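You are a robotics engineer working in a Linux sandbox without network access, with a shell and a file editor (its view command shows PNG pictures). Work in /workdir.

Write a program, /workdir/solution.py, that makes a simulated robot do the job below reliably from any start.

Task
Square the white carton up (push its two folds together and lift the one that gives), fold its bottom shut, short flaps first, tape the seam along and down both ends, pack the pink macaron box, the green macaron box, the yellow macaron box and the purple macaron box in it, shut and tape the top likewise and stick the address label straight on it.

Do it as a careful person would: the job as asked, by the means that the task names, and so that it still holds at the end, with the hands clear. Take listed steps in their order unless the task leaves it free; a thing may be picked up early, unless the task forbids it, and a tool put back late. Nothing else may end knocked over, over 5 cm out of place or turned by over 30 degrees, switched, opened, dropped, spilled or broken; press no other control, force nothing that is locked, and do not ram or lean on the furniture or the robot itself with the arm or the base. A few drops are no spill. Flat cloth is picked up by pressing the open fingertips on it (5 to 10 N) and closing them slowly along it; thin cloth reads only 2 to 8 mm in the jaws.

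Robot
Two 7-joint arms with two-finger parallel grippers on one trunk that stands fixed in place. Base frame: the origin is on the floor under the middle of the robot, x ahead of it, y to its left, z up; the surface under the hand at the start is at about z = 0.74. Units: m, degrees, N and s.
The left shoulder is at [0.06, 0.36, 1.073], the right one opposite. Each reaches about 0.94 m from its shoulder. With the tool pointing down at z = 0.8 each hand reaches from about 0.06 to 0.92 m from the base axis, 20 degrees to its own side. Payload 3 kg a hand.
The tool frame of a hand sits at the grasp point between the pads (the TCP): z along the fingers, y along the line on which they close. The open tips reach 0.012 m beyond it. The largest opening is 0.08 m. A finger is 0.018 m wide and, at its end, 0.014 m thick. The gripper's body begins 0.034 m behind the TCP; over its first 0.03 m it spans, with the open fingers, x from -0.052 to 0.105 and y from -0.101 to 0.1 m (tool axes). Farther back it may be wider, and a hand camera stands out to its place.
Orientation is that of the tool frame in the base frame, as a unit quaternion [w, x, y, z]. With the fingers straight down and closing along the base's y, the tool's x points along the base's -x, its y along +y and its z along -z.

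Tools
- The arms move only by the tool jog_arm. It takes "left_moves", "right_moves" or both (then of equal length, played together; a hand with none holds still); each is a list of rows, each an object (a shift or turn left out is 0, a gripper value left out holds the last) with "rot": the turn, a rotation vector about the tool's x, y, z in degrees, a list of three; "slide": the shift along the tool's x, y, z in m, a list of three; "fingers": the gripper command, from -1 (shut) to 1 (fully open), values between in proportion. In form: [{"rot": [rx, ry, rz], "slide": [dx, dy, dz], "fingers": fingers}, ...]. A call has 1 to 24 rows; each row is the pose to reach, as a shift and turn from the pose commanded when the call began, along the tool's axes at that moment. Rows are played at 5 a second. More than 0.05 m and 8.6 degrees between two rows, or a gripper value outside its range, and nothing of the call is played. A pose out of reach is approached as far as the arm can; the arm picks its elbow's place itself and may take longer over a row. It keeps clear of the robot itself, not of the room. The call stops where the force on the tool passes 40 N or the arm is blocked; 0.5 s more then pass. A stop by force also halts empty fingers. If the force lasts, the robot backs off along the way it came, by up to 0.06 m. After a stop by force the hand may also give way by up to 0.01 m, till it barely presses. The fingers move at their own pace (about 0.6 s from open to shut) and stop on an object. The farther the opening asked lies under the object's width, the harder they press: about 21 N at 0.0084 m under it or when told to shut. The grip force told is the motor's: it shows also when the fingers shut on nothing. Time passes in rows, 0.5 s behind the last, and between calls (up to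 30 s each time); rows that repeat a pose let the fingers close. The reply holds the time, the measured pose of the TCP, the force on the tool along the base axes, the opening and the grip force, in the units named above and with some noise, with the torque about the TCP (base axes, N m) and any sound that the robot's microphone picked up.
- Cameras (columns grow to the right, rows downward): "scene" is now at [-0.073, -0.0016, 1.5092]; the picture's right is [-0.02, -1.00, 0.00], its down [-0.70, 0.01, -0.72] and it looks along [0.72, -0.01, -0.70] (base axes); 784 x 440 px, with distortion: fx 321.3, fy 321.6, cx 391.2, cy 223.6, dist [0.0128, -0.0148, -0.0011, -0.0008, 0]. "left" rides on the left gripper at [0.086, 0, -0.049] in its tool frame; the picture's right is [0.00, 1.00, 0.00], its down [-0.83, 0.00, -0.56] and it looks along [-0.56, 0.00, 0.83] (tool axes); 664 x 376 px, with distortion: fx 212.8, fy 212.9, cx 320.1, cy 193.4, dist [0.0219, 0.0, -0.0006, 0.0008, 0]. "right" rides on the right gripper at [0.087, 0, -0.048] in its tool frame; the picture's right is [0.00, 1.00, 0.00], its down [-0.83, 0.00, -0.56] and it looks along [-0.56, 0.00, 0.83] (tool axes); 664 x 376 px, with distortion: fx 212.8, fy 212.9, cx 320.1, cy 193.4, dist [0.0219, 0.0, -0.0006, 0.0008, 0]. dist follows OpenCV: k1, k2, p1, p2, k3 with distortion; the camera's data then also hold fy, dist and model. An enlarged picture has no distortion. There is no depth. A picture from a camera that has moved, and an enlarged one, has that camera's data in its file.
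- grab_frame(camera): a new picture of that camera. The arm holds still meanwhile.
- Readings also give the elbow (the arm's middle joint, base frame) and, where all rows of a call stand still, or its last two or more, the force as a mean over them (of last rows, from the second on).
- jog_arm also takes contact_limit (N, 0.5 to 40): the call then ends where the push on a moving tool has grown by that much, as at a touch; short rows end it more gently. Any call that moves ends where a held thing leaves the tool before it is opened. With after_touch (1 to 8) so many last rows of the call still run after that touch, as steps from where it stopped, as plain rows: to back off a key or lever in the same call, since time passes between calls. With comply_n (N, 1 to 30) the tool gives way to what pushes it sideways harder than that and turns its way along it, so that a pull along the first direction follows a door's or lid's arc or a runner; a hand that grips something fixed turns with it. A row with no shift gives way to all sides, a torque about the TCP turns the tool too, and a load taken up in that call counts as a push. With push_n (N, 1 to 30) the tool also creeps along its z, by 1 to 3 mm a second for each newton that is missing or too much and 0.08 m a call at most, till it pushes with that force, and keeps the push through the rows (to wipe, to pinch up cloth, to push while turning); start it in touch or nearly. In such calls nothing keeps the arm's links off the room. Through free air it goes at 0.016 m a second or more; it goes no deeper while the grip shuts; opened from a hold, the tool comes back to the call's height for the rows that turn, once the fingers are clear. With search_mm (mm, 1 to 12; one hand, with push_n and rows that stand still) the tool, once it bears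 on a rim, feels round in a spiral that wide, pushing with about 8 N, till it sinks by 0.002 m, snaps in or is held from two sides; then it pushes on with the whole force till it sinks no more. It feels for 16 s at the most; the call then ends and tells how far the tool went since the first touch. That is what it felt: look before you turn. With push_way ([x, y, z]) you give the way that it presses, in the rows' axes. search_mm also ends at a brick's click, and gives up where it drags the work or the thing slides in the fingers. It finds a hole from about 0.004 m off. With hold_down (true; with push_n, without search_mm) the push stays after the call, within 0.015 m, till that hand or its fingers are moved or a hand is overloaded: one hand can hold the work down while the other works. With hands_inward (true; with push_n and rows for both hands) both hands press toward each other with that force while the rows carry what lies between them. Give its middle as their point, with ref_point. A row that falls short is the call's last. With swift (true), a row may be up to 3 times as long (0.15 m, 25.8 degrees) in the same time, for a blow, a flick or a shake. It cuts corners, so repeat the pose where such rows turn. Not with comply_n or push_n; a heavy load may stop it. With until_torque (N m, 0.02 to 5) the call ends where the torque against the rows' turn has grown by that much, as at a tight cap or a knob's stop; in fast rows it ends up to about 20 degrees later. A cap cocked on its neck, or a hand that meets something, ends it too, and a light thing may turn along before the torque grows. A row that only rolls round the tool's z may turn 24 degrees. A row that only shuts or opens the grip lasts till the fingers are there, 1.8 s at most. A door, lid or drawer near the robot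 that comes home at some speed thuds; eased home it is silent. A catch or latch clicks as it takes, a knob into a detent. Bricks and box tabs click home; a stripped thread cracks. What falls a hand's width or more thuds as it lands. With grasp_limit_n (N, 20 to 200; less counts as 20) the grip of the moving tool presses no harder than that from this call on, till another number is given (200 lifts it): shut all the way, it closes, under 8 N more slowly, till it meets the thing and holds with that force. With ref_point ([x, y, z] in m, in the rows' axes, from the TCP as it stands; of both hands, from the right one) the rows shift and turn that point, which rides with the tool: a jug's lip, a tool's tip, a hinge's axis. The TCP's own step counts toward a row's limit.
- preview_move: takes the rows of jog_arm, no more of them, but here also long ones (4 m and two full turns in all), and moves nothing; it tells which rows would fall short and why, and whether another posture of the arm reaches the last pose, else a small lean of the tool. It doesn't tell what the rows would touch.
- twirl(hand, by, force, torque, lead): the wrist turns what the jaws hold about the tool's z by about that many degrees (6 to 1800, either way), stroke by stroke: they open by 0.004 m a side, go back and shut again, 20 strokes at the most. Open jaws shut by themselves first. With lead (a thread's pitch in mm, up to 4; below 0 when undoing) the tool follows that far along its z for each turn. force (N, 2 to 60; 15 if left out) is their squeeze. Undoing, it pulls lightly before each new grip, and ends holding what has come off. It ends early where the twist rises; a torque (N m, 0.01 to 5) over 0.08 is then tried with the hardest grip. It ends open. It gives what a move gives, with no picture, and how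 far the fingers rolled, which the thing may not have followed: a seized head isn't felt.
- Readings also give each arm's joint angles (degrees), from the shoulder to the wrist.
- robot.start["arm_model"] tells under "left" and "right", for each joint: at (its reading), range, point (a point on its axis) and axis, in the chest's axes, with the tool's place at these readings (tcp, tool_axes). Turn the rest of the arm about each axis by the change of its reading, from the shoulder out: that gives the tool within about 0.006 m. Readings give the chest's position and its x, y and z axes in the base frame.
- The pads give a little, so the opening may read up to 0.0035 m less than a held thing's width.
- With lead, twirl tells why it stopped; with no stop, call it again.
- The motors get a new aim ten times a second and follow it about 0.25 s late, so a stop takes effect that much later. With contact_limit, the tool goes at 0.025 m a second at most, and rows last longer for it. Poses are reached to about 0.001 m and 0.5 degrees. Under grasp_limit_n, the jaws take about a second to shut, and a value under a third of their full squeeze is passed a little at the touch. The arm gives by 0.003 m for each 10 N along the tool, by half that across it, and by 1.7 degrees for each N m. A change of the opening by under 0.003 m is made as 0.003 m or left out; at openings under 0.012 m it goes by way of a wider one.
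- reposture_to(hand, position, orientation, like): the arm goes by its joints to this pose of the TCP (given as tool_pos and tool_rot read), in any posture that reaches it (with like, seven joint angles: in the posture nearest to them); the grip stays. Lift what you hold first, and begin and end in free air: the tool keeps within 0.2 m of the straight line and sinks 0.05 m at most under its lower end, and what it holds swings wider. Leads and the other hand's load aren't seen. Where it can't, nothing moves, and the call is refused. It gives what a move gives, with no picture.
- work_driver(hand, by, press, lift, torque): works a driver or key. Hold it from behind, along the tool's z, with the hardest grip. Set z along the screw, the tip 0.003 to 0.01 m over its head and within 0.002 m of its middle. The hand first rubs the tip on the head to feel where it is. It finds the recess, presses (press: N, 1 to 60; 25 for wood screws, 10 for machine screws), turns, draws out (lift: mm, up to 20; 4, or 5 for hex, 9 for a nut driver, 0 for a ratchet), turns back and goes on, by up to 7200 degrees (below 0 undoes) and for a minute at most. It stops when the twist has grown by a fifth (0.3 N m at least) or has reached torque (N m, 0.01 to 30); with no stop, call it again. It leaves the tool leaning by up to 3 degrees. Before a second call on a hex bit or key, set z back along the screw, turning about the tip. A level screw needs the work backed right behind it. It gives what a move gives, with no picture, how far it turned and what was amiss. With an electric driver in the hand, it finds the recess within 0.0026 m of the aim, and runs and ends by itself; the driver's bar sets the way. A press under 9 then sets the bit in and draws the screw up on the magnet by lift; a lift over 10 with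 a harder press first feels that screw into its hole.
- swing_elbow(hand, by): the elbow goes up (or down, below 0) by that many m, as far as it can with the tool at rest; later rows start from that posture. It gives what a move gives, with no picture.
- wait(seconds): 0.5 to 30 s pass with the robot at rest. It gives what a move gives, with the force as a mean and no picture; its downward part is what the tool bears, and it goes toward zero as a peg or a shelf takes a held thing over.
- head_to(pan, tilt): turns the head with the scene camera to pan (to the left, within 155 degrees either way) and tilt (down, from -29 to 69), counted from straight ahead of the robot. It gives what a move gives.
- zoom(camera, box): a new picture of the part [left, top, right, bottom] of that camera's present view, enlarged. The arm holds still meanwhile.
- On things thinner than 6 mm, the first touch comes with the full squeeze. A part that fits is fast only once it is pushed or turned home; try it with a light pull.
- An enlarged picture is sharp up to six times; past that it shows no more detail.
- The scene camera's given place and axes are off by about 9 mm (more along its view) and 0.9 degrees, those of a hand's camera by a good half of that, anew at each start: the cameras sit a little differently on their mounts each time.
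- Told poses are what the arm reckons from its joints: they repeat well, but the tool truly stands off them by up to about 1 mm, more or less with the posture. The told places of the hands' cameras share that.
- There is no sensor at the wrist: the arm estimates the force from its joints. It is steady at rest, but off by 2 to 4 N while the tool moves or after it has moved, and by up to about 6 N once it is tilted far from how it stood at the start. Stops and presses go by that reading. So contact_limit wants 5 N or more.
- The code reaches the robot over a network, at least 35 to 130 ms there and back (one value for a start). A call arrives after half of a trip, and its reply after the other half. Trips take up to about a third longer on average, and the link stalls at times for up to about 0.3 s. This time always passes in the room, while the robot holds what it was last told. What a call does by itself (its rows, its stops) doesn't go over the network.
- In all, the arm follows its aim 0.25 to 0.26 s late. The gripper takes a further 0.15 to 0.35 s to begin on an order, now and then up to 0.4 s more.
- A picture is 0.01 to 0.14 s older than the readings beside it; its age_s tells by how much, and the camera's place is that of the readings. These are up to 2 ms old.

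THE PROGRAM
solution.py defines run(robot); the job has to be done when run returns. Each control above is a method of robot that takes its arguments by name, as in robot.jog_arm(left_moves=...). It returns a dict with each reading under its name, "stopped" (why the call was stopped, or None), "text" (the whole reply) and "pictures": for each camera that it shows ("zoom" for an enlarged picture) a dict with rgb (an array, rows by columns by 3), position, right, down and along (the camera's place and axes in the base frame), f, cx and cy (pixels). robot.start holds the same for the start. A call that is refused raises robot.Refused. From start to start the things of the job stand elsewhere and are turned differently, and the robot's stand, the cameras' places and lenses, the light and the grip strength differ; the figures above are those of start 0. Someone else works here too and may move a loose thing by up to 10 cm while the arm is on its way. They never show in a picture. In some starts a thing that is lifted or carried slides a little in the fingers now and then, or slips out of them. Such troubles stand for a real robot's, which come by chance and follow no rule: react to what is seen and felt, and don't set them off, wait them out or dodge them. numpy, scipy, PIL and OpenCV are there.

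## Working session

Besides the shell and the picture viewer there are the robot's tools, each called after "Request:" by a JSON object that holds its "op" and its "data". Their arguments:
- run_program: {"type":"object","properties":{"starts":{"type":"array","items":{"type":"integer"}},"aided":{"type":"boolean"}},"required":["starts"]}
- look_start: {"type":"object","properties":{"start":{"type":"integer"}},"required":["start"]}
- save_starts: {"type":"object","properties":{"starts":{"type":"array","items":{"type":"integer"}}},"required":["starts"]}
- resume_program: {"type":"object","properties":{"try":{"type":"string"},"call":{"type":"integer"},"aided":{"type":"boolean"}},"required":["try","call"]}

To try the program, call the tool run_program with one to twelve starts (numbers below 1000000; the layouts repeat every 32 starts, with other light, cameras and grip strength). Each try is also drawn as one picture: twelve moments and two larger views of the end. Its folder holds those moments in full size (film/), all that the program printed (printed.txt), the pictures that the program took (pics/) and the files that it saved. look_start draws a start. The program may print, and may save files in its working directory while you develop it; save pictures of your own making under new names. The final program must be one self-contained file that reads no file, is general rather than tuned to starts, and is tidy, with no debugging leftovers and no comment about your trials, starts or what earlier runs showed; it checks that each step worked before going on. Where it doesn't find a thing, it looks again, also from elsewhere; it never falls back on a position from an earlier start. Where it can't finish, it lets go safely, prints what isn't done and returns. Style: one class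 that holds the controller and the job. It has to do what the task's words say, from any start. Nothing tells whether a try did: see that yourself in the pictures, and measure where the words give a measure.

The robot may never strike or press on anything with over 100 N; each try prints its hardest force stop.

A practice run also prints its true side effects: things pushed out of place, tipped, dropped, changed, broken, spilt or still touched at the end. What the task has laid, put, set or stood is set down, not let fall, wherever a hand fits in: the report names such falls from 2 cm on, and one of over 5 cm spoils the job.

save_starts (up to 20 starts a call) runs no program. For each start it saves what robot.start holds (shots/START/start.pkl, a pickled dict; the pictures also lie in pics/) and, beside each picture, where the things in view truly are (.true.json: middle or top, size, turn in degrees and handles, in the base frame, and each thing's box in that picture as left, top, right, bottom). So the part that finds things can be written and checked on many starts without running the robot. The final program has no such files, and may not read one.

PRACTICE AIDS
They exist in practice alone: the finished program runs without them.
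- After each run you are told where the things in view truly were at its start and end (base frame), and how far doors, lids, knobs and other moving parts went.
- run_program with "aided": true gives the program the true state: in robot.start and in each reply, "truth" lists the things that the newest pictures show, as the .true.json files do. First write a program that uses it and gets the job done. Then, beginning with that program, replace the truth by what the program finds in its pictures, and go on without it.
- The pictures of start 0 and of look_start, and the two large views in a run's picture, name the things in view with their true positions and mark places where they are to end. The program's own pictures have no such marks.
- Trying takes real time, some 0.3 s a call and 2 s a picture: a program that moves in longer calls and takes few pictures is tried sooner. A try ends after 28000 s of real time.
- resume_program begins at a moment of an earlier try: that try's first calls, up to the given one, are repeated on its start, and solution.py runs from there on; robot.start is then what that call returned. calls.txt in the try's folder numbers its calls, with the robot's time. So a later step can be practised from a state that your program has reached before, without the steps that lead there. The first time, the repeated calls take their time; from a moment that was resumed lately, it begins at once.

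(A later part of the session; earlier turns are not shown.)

```bash
cd /workdir/dev; ls -la; wc -l head.py geo.py ctl.py see.py find.py job.py dbg.py off.py
```

```text
total 308
drwxr-xr-x 2 agent agent  4096 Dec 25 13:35 .
drwxr-xr-x 8 agent agent  4096 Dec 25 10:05 ..
-rw-r--r-- 1 agent agent  9475 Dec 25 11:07 core.py
-rw-r--r-- 1 agent agent  6151 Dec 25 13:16 ctl.py
-rw-r--r-- 1 agent agent  9406 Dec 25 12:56 dbg.py
-rw-r--r-- 1 agent agent  3893 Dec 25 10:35 dry.py
-rw-r--r-- 1 agent agent  2285 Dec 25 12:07 dry2.py
-rwxr-xr-x 1 agent agent   255 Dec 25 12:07 dryall.sh
-rw-r--r-- 1 agent agent  1204 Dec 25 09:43 e1.py
-rw-r--r-- 1 agent agent  2175 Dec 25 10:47 e10.py
-rw-r--r-- 1 agent agent  2392 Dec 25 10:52 e11.py
-rw-r--r-- 1 agent agent  1860 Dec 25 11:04 e12.py
-rw-r--r-- 1 agent agent  1710 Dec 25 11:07 e13.py
-rw-r--r-- 1 agent agent  1634 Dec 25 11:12 e14.py
-rw-r--r-- 1 agent agent  1570 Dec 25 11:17 e15.py
-rw-r--r-- 1 agent agent  2509 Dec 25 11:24 e16.py
-rw-r--r-- 1 agent agent  1271 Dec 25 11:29 e17.py
-rw-r--r-- 1 agent agent  1291 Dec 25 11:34 e18.py
-rw-r--r-- 1 agent agent  1190 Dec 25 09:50 e2.py
-rw-r--r-- 1 agent agent   572 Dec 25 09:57 e3.py
-rw-r--r-- 1 agent agent   918 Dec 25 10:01 e4.py
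-rw-r--r-- 1 agent agent  2454 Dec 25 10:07 e5.py
-rw-r--r-- 1 agent agent  4401 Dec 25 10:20 e6.py
-rw-r--r-- 1 agent agent  3097 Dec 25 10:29 e7.py
-rw-r--r-- 1 agent agent   144 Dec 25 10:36 e8.py
-rw-r--r-- 1 agent agent  2149 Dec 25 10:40 e9.py
-rw-r--r-- 1 agent agent     0 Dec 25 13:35 find.py
-rw-r--r-- 1 agent agent  5658 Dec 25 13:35 geo.py
-rwxr-xr-x 1 agent agent   318 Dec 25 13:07 gl.sh
-rw-r--r-- 1 agent agent  3328 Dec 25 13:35 head.py
-rw-r--r-- 1 agent agent  1672 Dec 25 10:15 ik.py
-rw-r--r-- 1 agent agent 35187 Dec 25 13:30 job.py
-rw-r--r-- 1 agent agent 34944 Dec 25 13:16 job_027.bak
-rw-r--r-- 1 agent agent  1033 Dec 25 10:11 lay.py
-rw-r--r-- 1 agent agent   293 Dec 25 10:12 ld.py
-rwxr-xr-x 1 agent agent   859 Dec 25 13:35 mk.py
-rwxr-xr-x 1 agent agent   138 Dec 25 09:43 mk.sh
-rwxr-xr-x 1 agent agent   923 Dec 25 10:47 mont.py
-rw-r--r-- 1 agent agent  1906 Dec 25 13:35 off.py
-rwxr-xr-x 1 agent agent   219 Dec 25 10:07 pr.sh
-rw-r--r-- 1 agent agent  7369 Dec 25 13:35 see.py
-rw-r--r-- 1 agent agent  1535 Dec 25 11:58 see0.py
-rw-r--r-- 1 agent agent   857 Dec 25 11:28 t1.py
-rw-r--r-- 1 agent agent  1443 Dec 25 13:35 t10.py
-rw-r--r-- 1 agent agent  2574 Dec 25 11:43 t2.py
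-rw-r--r-- 1 agent agent   798 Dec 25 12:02 t3.py
-rw-r--r-- 1 agent agent   782 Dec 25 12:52 t4.py
-rw-r--r-- 1 agent agent  1203 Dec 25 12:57 t5.py
-rw-r--r-- 1 agent agent  1625 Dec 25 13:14 t6.py
-rw-r--r-- 1 agent agent  1139 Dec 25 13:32 t7.py
-rw-r--r-- 1 agent agent  1931 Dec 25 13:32 t8.py
-rw-r--r-- 1 agent agent   890 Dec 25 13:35 t9.py
-rwxr-xr-x 1 agent agent  1111 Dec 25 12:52 vw.py
-rw-r--r-- 1 agent agent   204 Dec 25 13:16 x1.py
   99 head.py
  105 geo.py
  126 ctl.py
  118 see.py
    0 find.py
  616 job.py
  145 dbg.py
   29 off.py
 1238 total
```

```bash
cd /workdir/dev; cat head.py geo.py
```

```text
"""Squares a flat carton up, tapes its bottom, packs four macaron boxes, tapes its top and labels it."""
import re

import cv2
import numpy as np
from scipy.optimize import least_squares
from scipy.spatial.transform import Rotation

LEFT, RIGHT = HANDS = 'left', 'right'
SIDE = {LEFT: 1, RIGHT: -1}
CAMERAS = 'scene', LEFT, RIGHT
X, Y, Z = np.eye(3)

TABLE = 0.74
TIP, FINGER = 0.012, 0.009  # a fingertip's reach beyond the TCP, and half of its width
PARK_JOINTS = [5, -14, 0, 125, 8, 67, -87]

# The carton: panels from crease to crease, and where the flaps hinge when it stands.
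LENGTH, WIDTH, HEIGHT, CARD, FLAP, SLOT = 0.23, 0.16, 0.111, 0.0035, 0.0818, 0.002
END_HINGE, SIDE_HINGE = (LENGTH + CARD) / 2, (WIDTH + CARD) / 2
RIM_BOTTOM_UP, RIM_UPRIGHT = TABLE + 0.1915, TABLE + 0.1128

BOX = np.array([0.138, 0.047, 0.045])
BOXES = 'pink', 'green', 'yellow', 'purple'

# The tape gun's own axes: to its nose, to its blade's side, and along the axle of its roll.
GUN_GRIP, GUN_LEAN = np.array([-0.039, -0.0165, 0.004]), -14
GUN_ROLLER, ROLLER_RADIUS = np.array([0.1415, -0.0505, 0.0]), 0.0127
GUN_LEVEL = TABLE + 0.029
TAIL = 0.05  # how far the tape runs down an end wall: just short of half-way

LABEL_LENGTH, LABEL_WIDTH, LABEL_LEVEL = 0.114, 0.076, TABLE + 0.075

# Hues as the log of red and of blue over green, in white light.
ROOM_LIGHT = 0.045, -0.105
HUES = dict(white=(0, 0), wood=(0.19, -0.28), pink=(0.4, 0.1), green=(-0.12, -0.38), yellow=(0.14, -0.72),
            purple=(0.2, 0.36), red=(0.95, -0.12), tape=(0.42, -0.82))


def vec(*parts):
    return np.array(parts, float)


def unit(v):
    return v / np.linalg.norm(v)


def sin(degrees):
    return np.sin(np.radians(degrees))


def cos(degrees):
    return np.cos(np.radians(degrees))


def heading(degrees):
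    return vec(cos(degrees), sin(degrees), 0)


def azimuth(v):
    return np.degrees(np.arctan2(v[1], v[0]))


def wrap(degrees, period=360):
    return (degrees + period / 2) % period - period / 2


def turn(axis, degrees):
    return Rotation.from_rotvec(unit(axis) * np.radians(degrees)).as_matrix()


def turn_between(first, second):
    """The rotation vector, in degrees and in the first frame's axes, that leads to the second frame."""
    return np.degrees(Rotation.from_matrix(first.T @ second).as_rotvec())


def tool_axes(fingers, camera):
    """Tool axes with the fingers pointing one way and the hand's camera towards another."""
    z = unit(fingers)
    y = unit(np.cross(z, camera))
    return np.column_stack([np.cross(y, z), y, z])


def leaning(outward, degrees):
    """Tool axes that point down, with the wrist leaning outward and the camera on that side."""
    return tool_axes(-Z * cos(degrees) - outward * sin(degrees), outward)


def rectangle_gap(points, centre, yaw, half):
    """How far the nearest of the points lies outside a rectangle on the table; negative inside."""
    local = np.abs((points - centre) @ turn(Z, yaw))[:, :2] - half
    return (np.linalg.norm(np.maximum(local, 0), axis=1) + np.minimum(local.max(axis=1), 0)).min()


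def outline(centre, yaw, half):
    """Points all round a rectangle on the table."""
    steps = np.linspace(-1, 1, 15)
    ring = [(u, v, 0) for s in steps for u, v in ((s, -1), (s, 1), (-1, s), (1, s))]
    return centre + (np.array(ring) * [*half, 0]) @ turn(Z, yaw).T


# A solid is a list of blocks (centre, axes, half sizes). A state begins with x, y and yaw.

def set_down(state, blocks):
    """The solid made of blocks (centre, yaw, size) that are given in a thing's own level frame."""
    frame = turn(Z, state[2])
    return [(vec(*state[:2], TABLE) + frame @ centre, turn(Z, state[2] + yaw), vec(*size) / 2) for centre, yaw, size in blocks]


def flat_solid(state):
    """The upper face of the flat carton: a short and a long panel, each with its two flaps."""
    blocks = []
    for middle, length, height in ((LENGTH / 2, WIDTH, HEIGHT - 2 * CARD), (-WIDTH / 2, LENGTH, HEIGHT)):
        blocks.append(((0, middle, 0.0126), 0, (height, length, 0)))
        blocks += [((side * (height + FLAP) / 2, middle, 0.0126), 0, (FLAP, length - 2 * SLOT, 0)) for side in (-1, 1)]
    solid = set_down(state, blocks)
    slope, crease = turn(heading(state[2]), -2), solid[0][0] - solid[0][1][:, 1] * WIDTH / 2
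    return [(crease + slope @ (centre - crease), slope @ axes, half) for centre, axes, half in solid[:3]] + solid[3:]


def carton_solid(state, rim):
    """The standing carton. Its state goes on with its skew and the angles of its two short and two long flaps."""
    along, across, solid = heading(state[2]), heading(state[2] + 90 + state[3]), []
    walls = [(across, along * side * END_HINGE, WIDTH, rim - CARD) for side in (-1, 1)]
    walls += [(along, across * side * SIDE_HINGE, LENGTH, rim) for side in (-1, 1)]
    for (run, offset, length, level), angle in zip(walls, state[4:]):
        foot, outward = vec(*state[:2], 0) + offset, unit(offset - run * (offset @ run))
        to_edge = Z * cos(angle) - outward * sin(angle)
        solid.append((foot + Z * (TABLE + level) / 2, np.column_stack([run, outward, Z]), vec(length + CARD, CARD, level - TABLE) / 2))
        solid.append((foot + Z * level + to_edge * FLAP / 2, np.column_stack([run, np.cross(to_edge, run), to_edge]),
                      vec(length - 2 * SLOT, CARD, FLAP) / 2))
    return solid


def box_solid(state):
    return set_down(state, [((0, 0, BOX[2] / 2), 0, BOX)])


def gun_solid(state):
    """The red parts of the tape gun: its handle, and the hub of its roll."""
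    hub = [((0.036, 0.0075, 0.056), yaw, (0.076, 0.076 * sin(15) / cos(15), 0)) for yaw in range(0, 180, 30)]
    return set_down(state, [((-0.087, -0.0165, GUN_LEVEL - TABLE), 0, (0.132, 0.02, 0.032)), *hub])


def label_solid(state):
    return set_down(state, [((0, 0, LABEL_LEVEL - TABLE), 0, (LABEL_LENGTH, LABEL_WIDTH, 0))])


def first_hits(solid, eye, points):
    """How far beyond each point the ray from the eye first meets the solid."""
    centres, axes, halves = map(np.array, zip(*solid))
    ranges = np.linalg.norm(points - eye, axis=1)
    rays = np.einsum('pi,bij->pbj', (points - eye) / ranges[:, None], axes) + 1e-12
    middle, margin = np.einsum('bi,bij->bj', centres - eye, axes) / rays, (halves + 1e-5) / np.abs(rays)
    entering, leaving = (middle - margin).max(axis=2), (middle + margin).min(axis=2)
    return np.where(entering < leaving, entering, np.inf).min(axis=1) - ranges


def on_blocks(solid, owners, spots):
    centres, axes, halves = (np.array(column)[owners] for column in zip(*solid))
    return centres + np.einsum('pij,pj->pi', axes, spots * halves)


def contour(solid, eye, spacing):
    """Samples of the solid's outline as seen from the eye: their block, spot on it, direction and outward direction."""
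    samples = []
    for owner, (_, axes, half) in enumerate(solid):
        for axis in range(3):
            count = int(2 * half[axis] / spacing + 0.4)
            corners = [(u, v) for u in (1, -1)[:1 + (half[axis - 2] > 0)] for v in (1, -1)[:1 + (half[axis - 1] > 0)]]
            samples += [(owner, np.roll([(2 * index + 1) / count - 1, *corner], axis), axes[:, axis])
                        for index in range(count) for corner in corners]
    owners, spots, runs = map(np.array, zip(*samples))
    points = on_blocks(solid, owners, spots)
    outward = np.cross(runs, points - eye)
    outward /= np.linalg.norm(outward, axis=1, keepdims=True) + 1e-12
    outward *= np.sign(np.sum(outward * (points - on_blocks(solid, owners, 0 * spots)), axis=1, keepdims=True))
    inner, outer, farther = (first_hits(solid, eye, points + outward * step) for step in (-0.0003, 0.0003, 0.005))
    seen = (np.abs(inner) < 0.004) & (outer > 0.03) & (farther > 0.03)
    return owners[seen], spots[seen], runs[seen], outward[seen]


def tones(rgb):
    """Each pixel's hue, as the log of red and of blue over green, balanced on the wood; and its brightness."""
    smooth = cv2.GaussianBlur(rgb.astype(np.float32), (0, 0), 0.6) + 6
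    hue = np.log(smooth[..., ::2] / smooth[..., 1:2]) - np.float32(ROOM_LIGHT)
    wood = np.linalg.norm(hue - HUES['wood'], axis=2) < 0.12
    if wood.mean() > 0.03:
        hue -= np.median(hue[wood], axis=0) - np.float32(HUES['wood'])
    return np.dstack([hue, smooth.mean(axis=2)])


def likeness(tone, colour):
    """How surely pixels are of one colour rather than of the others, from 0 to 1."""
    closeness = {name: np.exp(-np.linalg.norm(tone[..., :2] - np.float32(hue), axis=-1) / 0.04) for name, hue in HUES.items()}
    return closeness[colour] / sum(closeness.values())


def sample(image, pixels):
    """The image's values at an array of pixels; NaN outside."""
    flat = pixels.reshape(-1, 2).astype(np.float32)
    rows = np.resize(flat, (len(flat) // 1024 + 1, 1024, 2))
    values = cv2.remap(image, rows, None, cv2.INTER_LINEAR, borderValue=(np.nan,) * 3)
    return values.reshape(-1, *image.shape[2:])[:len(flat)].reshape(pixels.shape[:-1] + image.shape[2:])
```

```bash
cd /workdir/dev; cat ctl.py see.py
```

```text
class Packer:
    """The controller of both arms and the packing job."""

    def __init__(self, robot):
        self.robot = robot
        self.readings = robot.start
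        self.aim = {hand: self.measured(hand) for hand in HANDS}
        self.sounds = []
        self.things = {}  # name: (centre, yaw) as last seen
        self.table_edge, self.table_back = None, None  # how far the bare table reaches along x
        self.centre, self.yaw, self.rim = None, None, RIM_BOTTOM_UP  # the standing carton
        self.unpacked = list(BOXES)
        self.gun_home = None  # set while the right hand holds the gun
        self.gun_in_tool = None
        self.set_up_cameras()

    # ------------------------------------------------------------------ controller

    def call(self, control, **arguments):
        reply = getattr(self.robot, control)(**arguments)
        if 'left_tool_pos' in reply:
            self.readings = reply
        self.sounds += re.findall(r'heard:(.*)', reply['text'])
        return reply

    def heard(self, sound):
        return any(sound in line for line in self.sounds)

    def measured(self, hand):
        w, x, y, z = self.readings[hand + '_tool_rot']
        return vec(*self.readings[hand + '_tool_pos']), Rotation.from_quat([x, y, z, w]).as_matrix()

    def opening(self, hand):
        return self.readings[hand + '_opening']

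    def force(self, hand):
        return vec(*self.readings[hand + '_contact_force'])

    @staticmethod
    def require(condition, trouble):
        if not condition:
            raise RuntimeError(trouble)

    def interpolate(self, ways, speed, spin, gently):
        """Rows of (position, axes, opening) that take the hands through their waypoints in step."""
        rows = {hand: [] for hand in ways}
        last = {hand: self.aim[hand] for hand in ways}
        for index in range(max(map(len, ways.values()))):
            legs, count = {}, 1
            for hand, way in ways.items():
                position, axes, opening = (*way[min(index, len(way) - 1)], None)[:3]
                shift, twist = position - last[hand][0], turn_between(last[hand][1], axes)
                legs[hand] = (*last[hand], shift, np.radians(twist), opening)
                last[hand] = position, axes
                seconds = max(np.linalg.norm(shift) / speed, np.linalg.norm(twist) / spin) * (np.pi / 2 if gently else 1)
                count = max(count, int(np.ceil(5 * seconds - 1e-6)))
            parts = np.arange(1, count + 1) / count
            if gently:
                parts = (1 - np.cos(np.pi * parts)) / 2
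            for hand, (position, axes, shift, twist, opening) in legs.items():
                rows[hand] += [(position + shift * part, axes @ Rotation.from_rotvec(twist * part).as_matrix(), opening)
                               for part in parts]
        return rows

    def jog_row(self, hand, position, axes, opening):
        origin, base = self.aim[hand]
        row = {'slide': (base.T @ (position - origin)).tolist(), 'rot': turn_between(base, axes).tolist()}
        if opening is not None:
            row['fingers'] = float(np.clip(opening / 0.04 - 1, -1, 1))
        return row

    def move(self, left=(), right=(), speed=0.22, spin=41, hold=0.0, gently=False, may_stop=False, **options):
        """Moves through waypoints (position, axes[, opening]); tells whether the last one was reached."""
        ways = {hand: way for hand, way in zip(HANDS, (left, right)) if len(way)}
        rows = {hand: way + way[-1:] * round(5 * hold) for hand, way in self.interpolate(ways, speed, spin, gently).items()}
        for first in range(0, max(map(len, rows.values())), 24):
            part = {hand: way[first:first + 24] for hand, way in rows.items()}
            moves = {hand + '_moves': [self.jog_row(hand, *row) for row in way] for hand, way in part.items()}
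            trouble = self.call('jog_arm', **moves, **options)['stopped']
            for hand, way in part.items():
                position, axes = self.measured(hand)
                self.aim[hand] = way[-1][:2]
                if np.linalg.norm(position - way[-1][0]) > 0.02 or np.linalg.norm(turn_between(axes, way[-1][1])) > 8:
                    trouble = trouble or f'the {hand} hand fell short of its goal'
            if trouble:
                self.aim = {hand: self.measured(hand) for hand in HANDS}
                self.require(may_stop, trouble)
                return False
        return True

    def move_one(self, hand, *way, **options):
        return self.move(**{hand: way}, **options)

    def move_both(self, pairs, **options):
        return self.move([pair[0] for pair in pairs], [pair[1] for pair in pairs], **options)

    def shifted(self, hand, shift, opening=None):
        position, axes = self.aim[hand]
        return position + shift, axes, opening

    def set_fingers(self, hand, opening, **options):
        return self.move_one(hand, self.shifted(hand, 0, opening), **options)

    @staticmethod
    def park_pose(hand):
        return vec(0.54, 0.28 * SIDE[hand], TABLE + 0.39), leaning(Y * SIDE[hand], 10), 0.08

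    def park(self, *hands):
        """Takes hands up and aside, where they hide nothing, look at the table's middle and sit well."""
        hands = hands or HANDS
        ways = {}
        for hand in hands:
            position, axes = self.aim[hand]
            ways[hand] = [self.shifted(hand, Z * max(0, self.rim + 0.13 - position[2]))]
            if np.linalg.norm(turn_between(axes, self.park_pose(hand)[1])) < 115:
                ways[hand].append(self.park_pose(hand))
        self.move(**ways, may_stop=True)
        for hand in hands:
            position, axes, _ = self.park_pose(hand)
            cramped = np.abs(vec(*self.readings[hand + '_joint angles']) - PARK_JOINTS).max() > 25
            if cramped or np.linalg.norm(self.aim[hand][0] - position) > 0.005:
                x, y, z, w = Rotation.from_matrix(axes).as_quat().tolist()
                self.call('reposture_to', hand=hand, position=position.tolist(), orientation=[w, x, y, z], like=PARK_JOINTS)
                self.aim[hand] = self.measured(hand)

    # ------------------------------------------------------------------ cameras

    def set_up_cameras(self):
        """Notes how each camera is said to sit: on its hand's tool frame, or in the base frame."""
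        self.mounts, self.corrections = {}, {camera: np.zeros(6) for camera in CAMERAS}
        for camera in CAMERAS:
            self.note_mount(camera, self.robot.start['pictures'][camera])

    def note_mount(self, camera, view):
        origin, base = self.carrier(camera)
        axes = np.column_stack([view['right'], view['down'], view['along']])
        self.mounts[camera] = dict(place=base.T @ (view['position'] - origin), axes=base.T @ axes, f=view['f'],
                                   middle=vec(view['cx'], view['cy']), size=vec(*view['rgb'].shape[1::-1]))

    def carrier(self, camera):
        return self.measured(camera) if camera in HANDS else (np.zeros(3), np.eye(3))

    def picture(self, camera, points=None):
        """An undistorted picture, enlarged on the given points."""
        mount, (origin, base) = self.mounts[camera], self.carrier(camera)
        low, high = np.zeros(2), mount['size']
        if points is not None:
            local = ((points - origin) @ base - mount['place']) @ mount['axes']
            pixels = mount['f'] * local[:, :2] / np.maximum(local[:, 2:], 0.01) + mount['middle']
            low = np.clip(pixels.min(axis=0), 0, mount['size'] - 60)
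            high = np.clip(pixels.max(axis=0), low + 60, mount['size'])
        view = self.call('zoom', camera=camera, box=[int(edge) for edge in (*low, *high)])['pictures']['zoom']
        return dict(view, camera=camera, tones=tones(view['rgb']))

    def eye(self, view):
        """Where the camera truly was, and its axes."""
        correction, axes = self.corrections[view['camera']], np.column_stack([view['right'], view['down'], view['along']])
        return view['position'] + axes @ correction[:3], axes @ Rotation.from_rotvec(np.radians(correction[3:])).as_matrix()

    def project(self, view, points):
        position, axes = self.eye(view)
        local = (points - position) @ axes
        return view['f'] * local[..., :2] / np.maximum(local[..., 2:], 0.005) + (view['cx'], view['cy'])

    def colour_at(self, view, colour, points):
        return np.nan_to_num(likeness(sample(view['tones'], self.project(view, points)), colour))

    def search(self, model, colour, state, views, shifts, yaws, step, fill=0.0):
        """The state, among shifts and yaws, whose outline best parts a colour from its surroundings."""
        maps = []
        for view in views:
            pixel = np.linalg.norm(model(state)[0][0] - view['position']) / view['f']
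            size = 2 * int(min(fill / pixel, 120) / 2) + 1
            filled = cv2.morphologyEx(likeness(view['tones'], colour), cv2.MORPH_CLOSE, np.ones((size, size), np.uint8))
            maps.append(cv2.GaussianBlur(filled, (0, 0), 0.3 * step / pixel))
        best = -np.inf, state
        for yaw in yaws:
            turned = vec(*state[:2], yaw, *state[3:])
            solid, contrasts = model(turned), []
            for view, colour_map in zip(views, maps):
                owners, spots, _, outward = contour(solid, self.eye(view)[0], 0.015)
                points = on_blocks(solid, owners, spots) + shifts[:, None]
                inside, outside = (sample(colour_map, self.project(view, points + outward * side * 0.7 * step)) for side in (-1, 1))
                contrasts.append(np.nan_to_num(inside - outside))
            scores = np.hstack(contrasts).mean(axis=1)
            if scores.max() > best[0]:
                turned[:2] += shifts[scores.argmax(), :2]
                best = scores.max(), turned
        return best[1]

    def match_edges(self, solid, colour, view, reach):
        """For each outline sample in view, the strongest edge within reach that has the colour on its inner side."""
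        position = self.eye(view)[0]
        owners, spots, runs, outward = contour(solid, position, 0.006)
        points = on_blocks(solid, owners, spots)
        pixels = self.project(view, points)
        tangents = self.project(view, points + runs * 0.001) - pixels
        tangents /= np.linalg.norm(tangents, axis=1, keepdims=True)
        normals = tangents[:, ::-1] * (1, -1)
        scale = np.sum((self.project(view, points + outward * 0.001) - pixels) * normals, axis=1) / 0.001
        normals, scale = normals * np.sign(scale)[:, None], np.abs(scale)
        shown = np.isfinite(sample(view['tones'], pixels)[:, 0])
        if not shown.any():
            return None
        owners, spots, pixels, tangents, normals, scale = (part[shown] for part in (owners, spots, pixels, tangents, normals, scale))
        width = np.maximum(reach * scale, 2)[:, None]
        steps = np.arange(-int(width.max()) - 4, int(width.max()) + 4.1, 0.5)
        lines = pixels[:, None] + normals[:, None] * steps[:, None]
        profiles = np.mean([sample(view['tones'], lines + tangents[:, None] * aside) for aside in (-3, -1.5, 0, 1.5, 3)], axis=0)
        alike, inner, outer = likeness(profiles, colour), profiles[:, 3:-7], profiles[:, 7:-3]
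        change = np.hypot(np.linalg.norm((outer - inner)[..., :2], axis=2), (outer - inner)[..., 2] / (outer + inner)[..., 2])
        strength, steps = np.nan_to_num(change * alike[:, :-10] * (1 - 0.5 * alike[:, 10:])), steps[5:-5]
        peaks = np.zeros_like(strength)
        peaks[:, 1:-1] = strength[:, 1:-1] * (change[:, 1:-1] >= np.maximum(change[:, :-2], change[:, 2:]))
        best = (np.minimum(peaks, 0.3) * np.exp(-(steps / width) ** 2) * (np.abs(steps) <= width)).argmax(axis=1)
        weights = np.clip(peaks[np.arange(len(best)), best] / 0.1 - 0.15, 0, 1) * (best > 0)
        return dict(view=view, owners=owners, spots=spots, normals=normals / scale[:, None], weights=weights,
                    found=pixels + normals * steps[best, None])

    def misfits(self, solid, match):
        """How far, in metres, the outline lies from the edges that were matched to it."""
        pixels = self.project(match['view'], on_blocks(solid, match['owners'], match['spots']))
        return np.sum((pixels - match['found']) * match['normals'], axis=1)

    def fit(self, model, colour, guess, spread, views, reaches=(0.012, 0.006, 0.003, 0.002)):
        """Refines a state on the pictures' edges; also tells what share of the outline they bear out."""
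        state, share = vec(*guess), 0.0
        for reach in reaches:
            matches = [match for view in views if (match := self.match_edges(model(state), colour, view, reach))]
            if not matches:
                return state, 0.0

            def residuals(deviations):
                solid = model(guess + deviations * spread)
                misfit = np.concatenate([self.misfits(solid, match) for match in matches]) / (0.25 * reach)
                return np.concatenate([weights * np.sign(misfit) * np.sqrt(np.log1p(misfit ** 2)), deviations])

            weights = np.concatenate([match['weights'] for match in matches])
            state = guess + spread * least_squares(residuals, (state - guess) / spread, method='lm', ftol=1e-4, xtol=1e-4).x
            solid = model(state)
            share = np.mean(weights * (np.abs(np.concatenate([self.misfits(solid, match) for match in matches])) < 0.0015))
        return state, share
```

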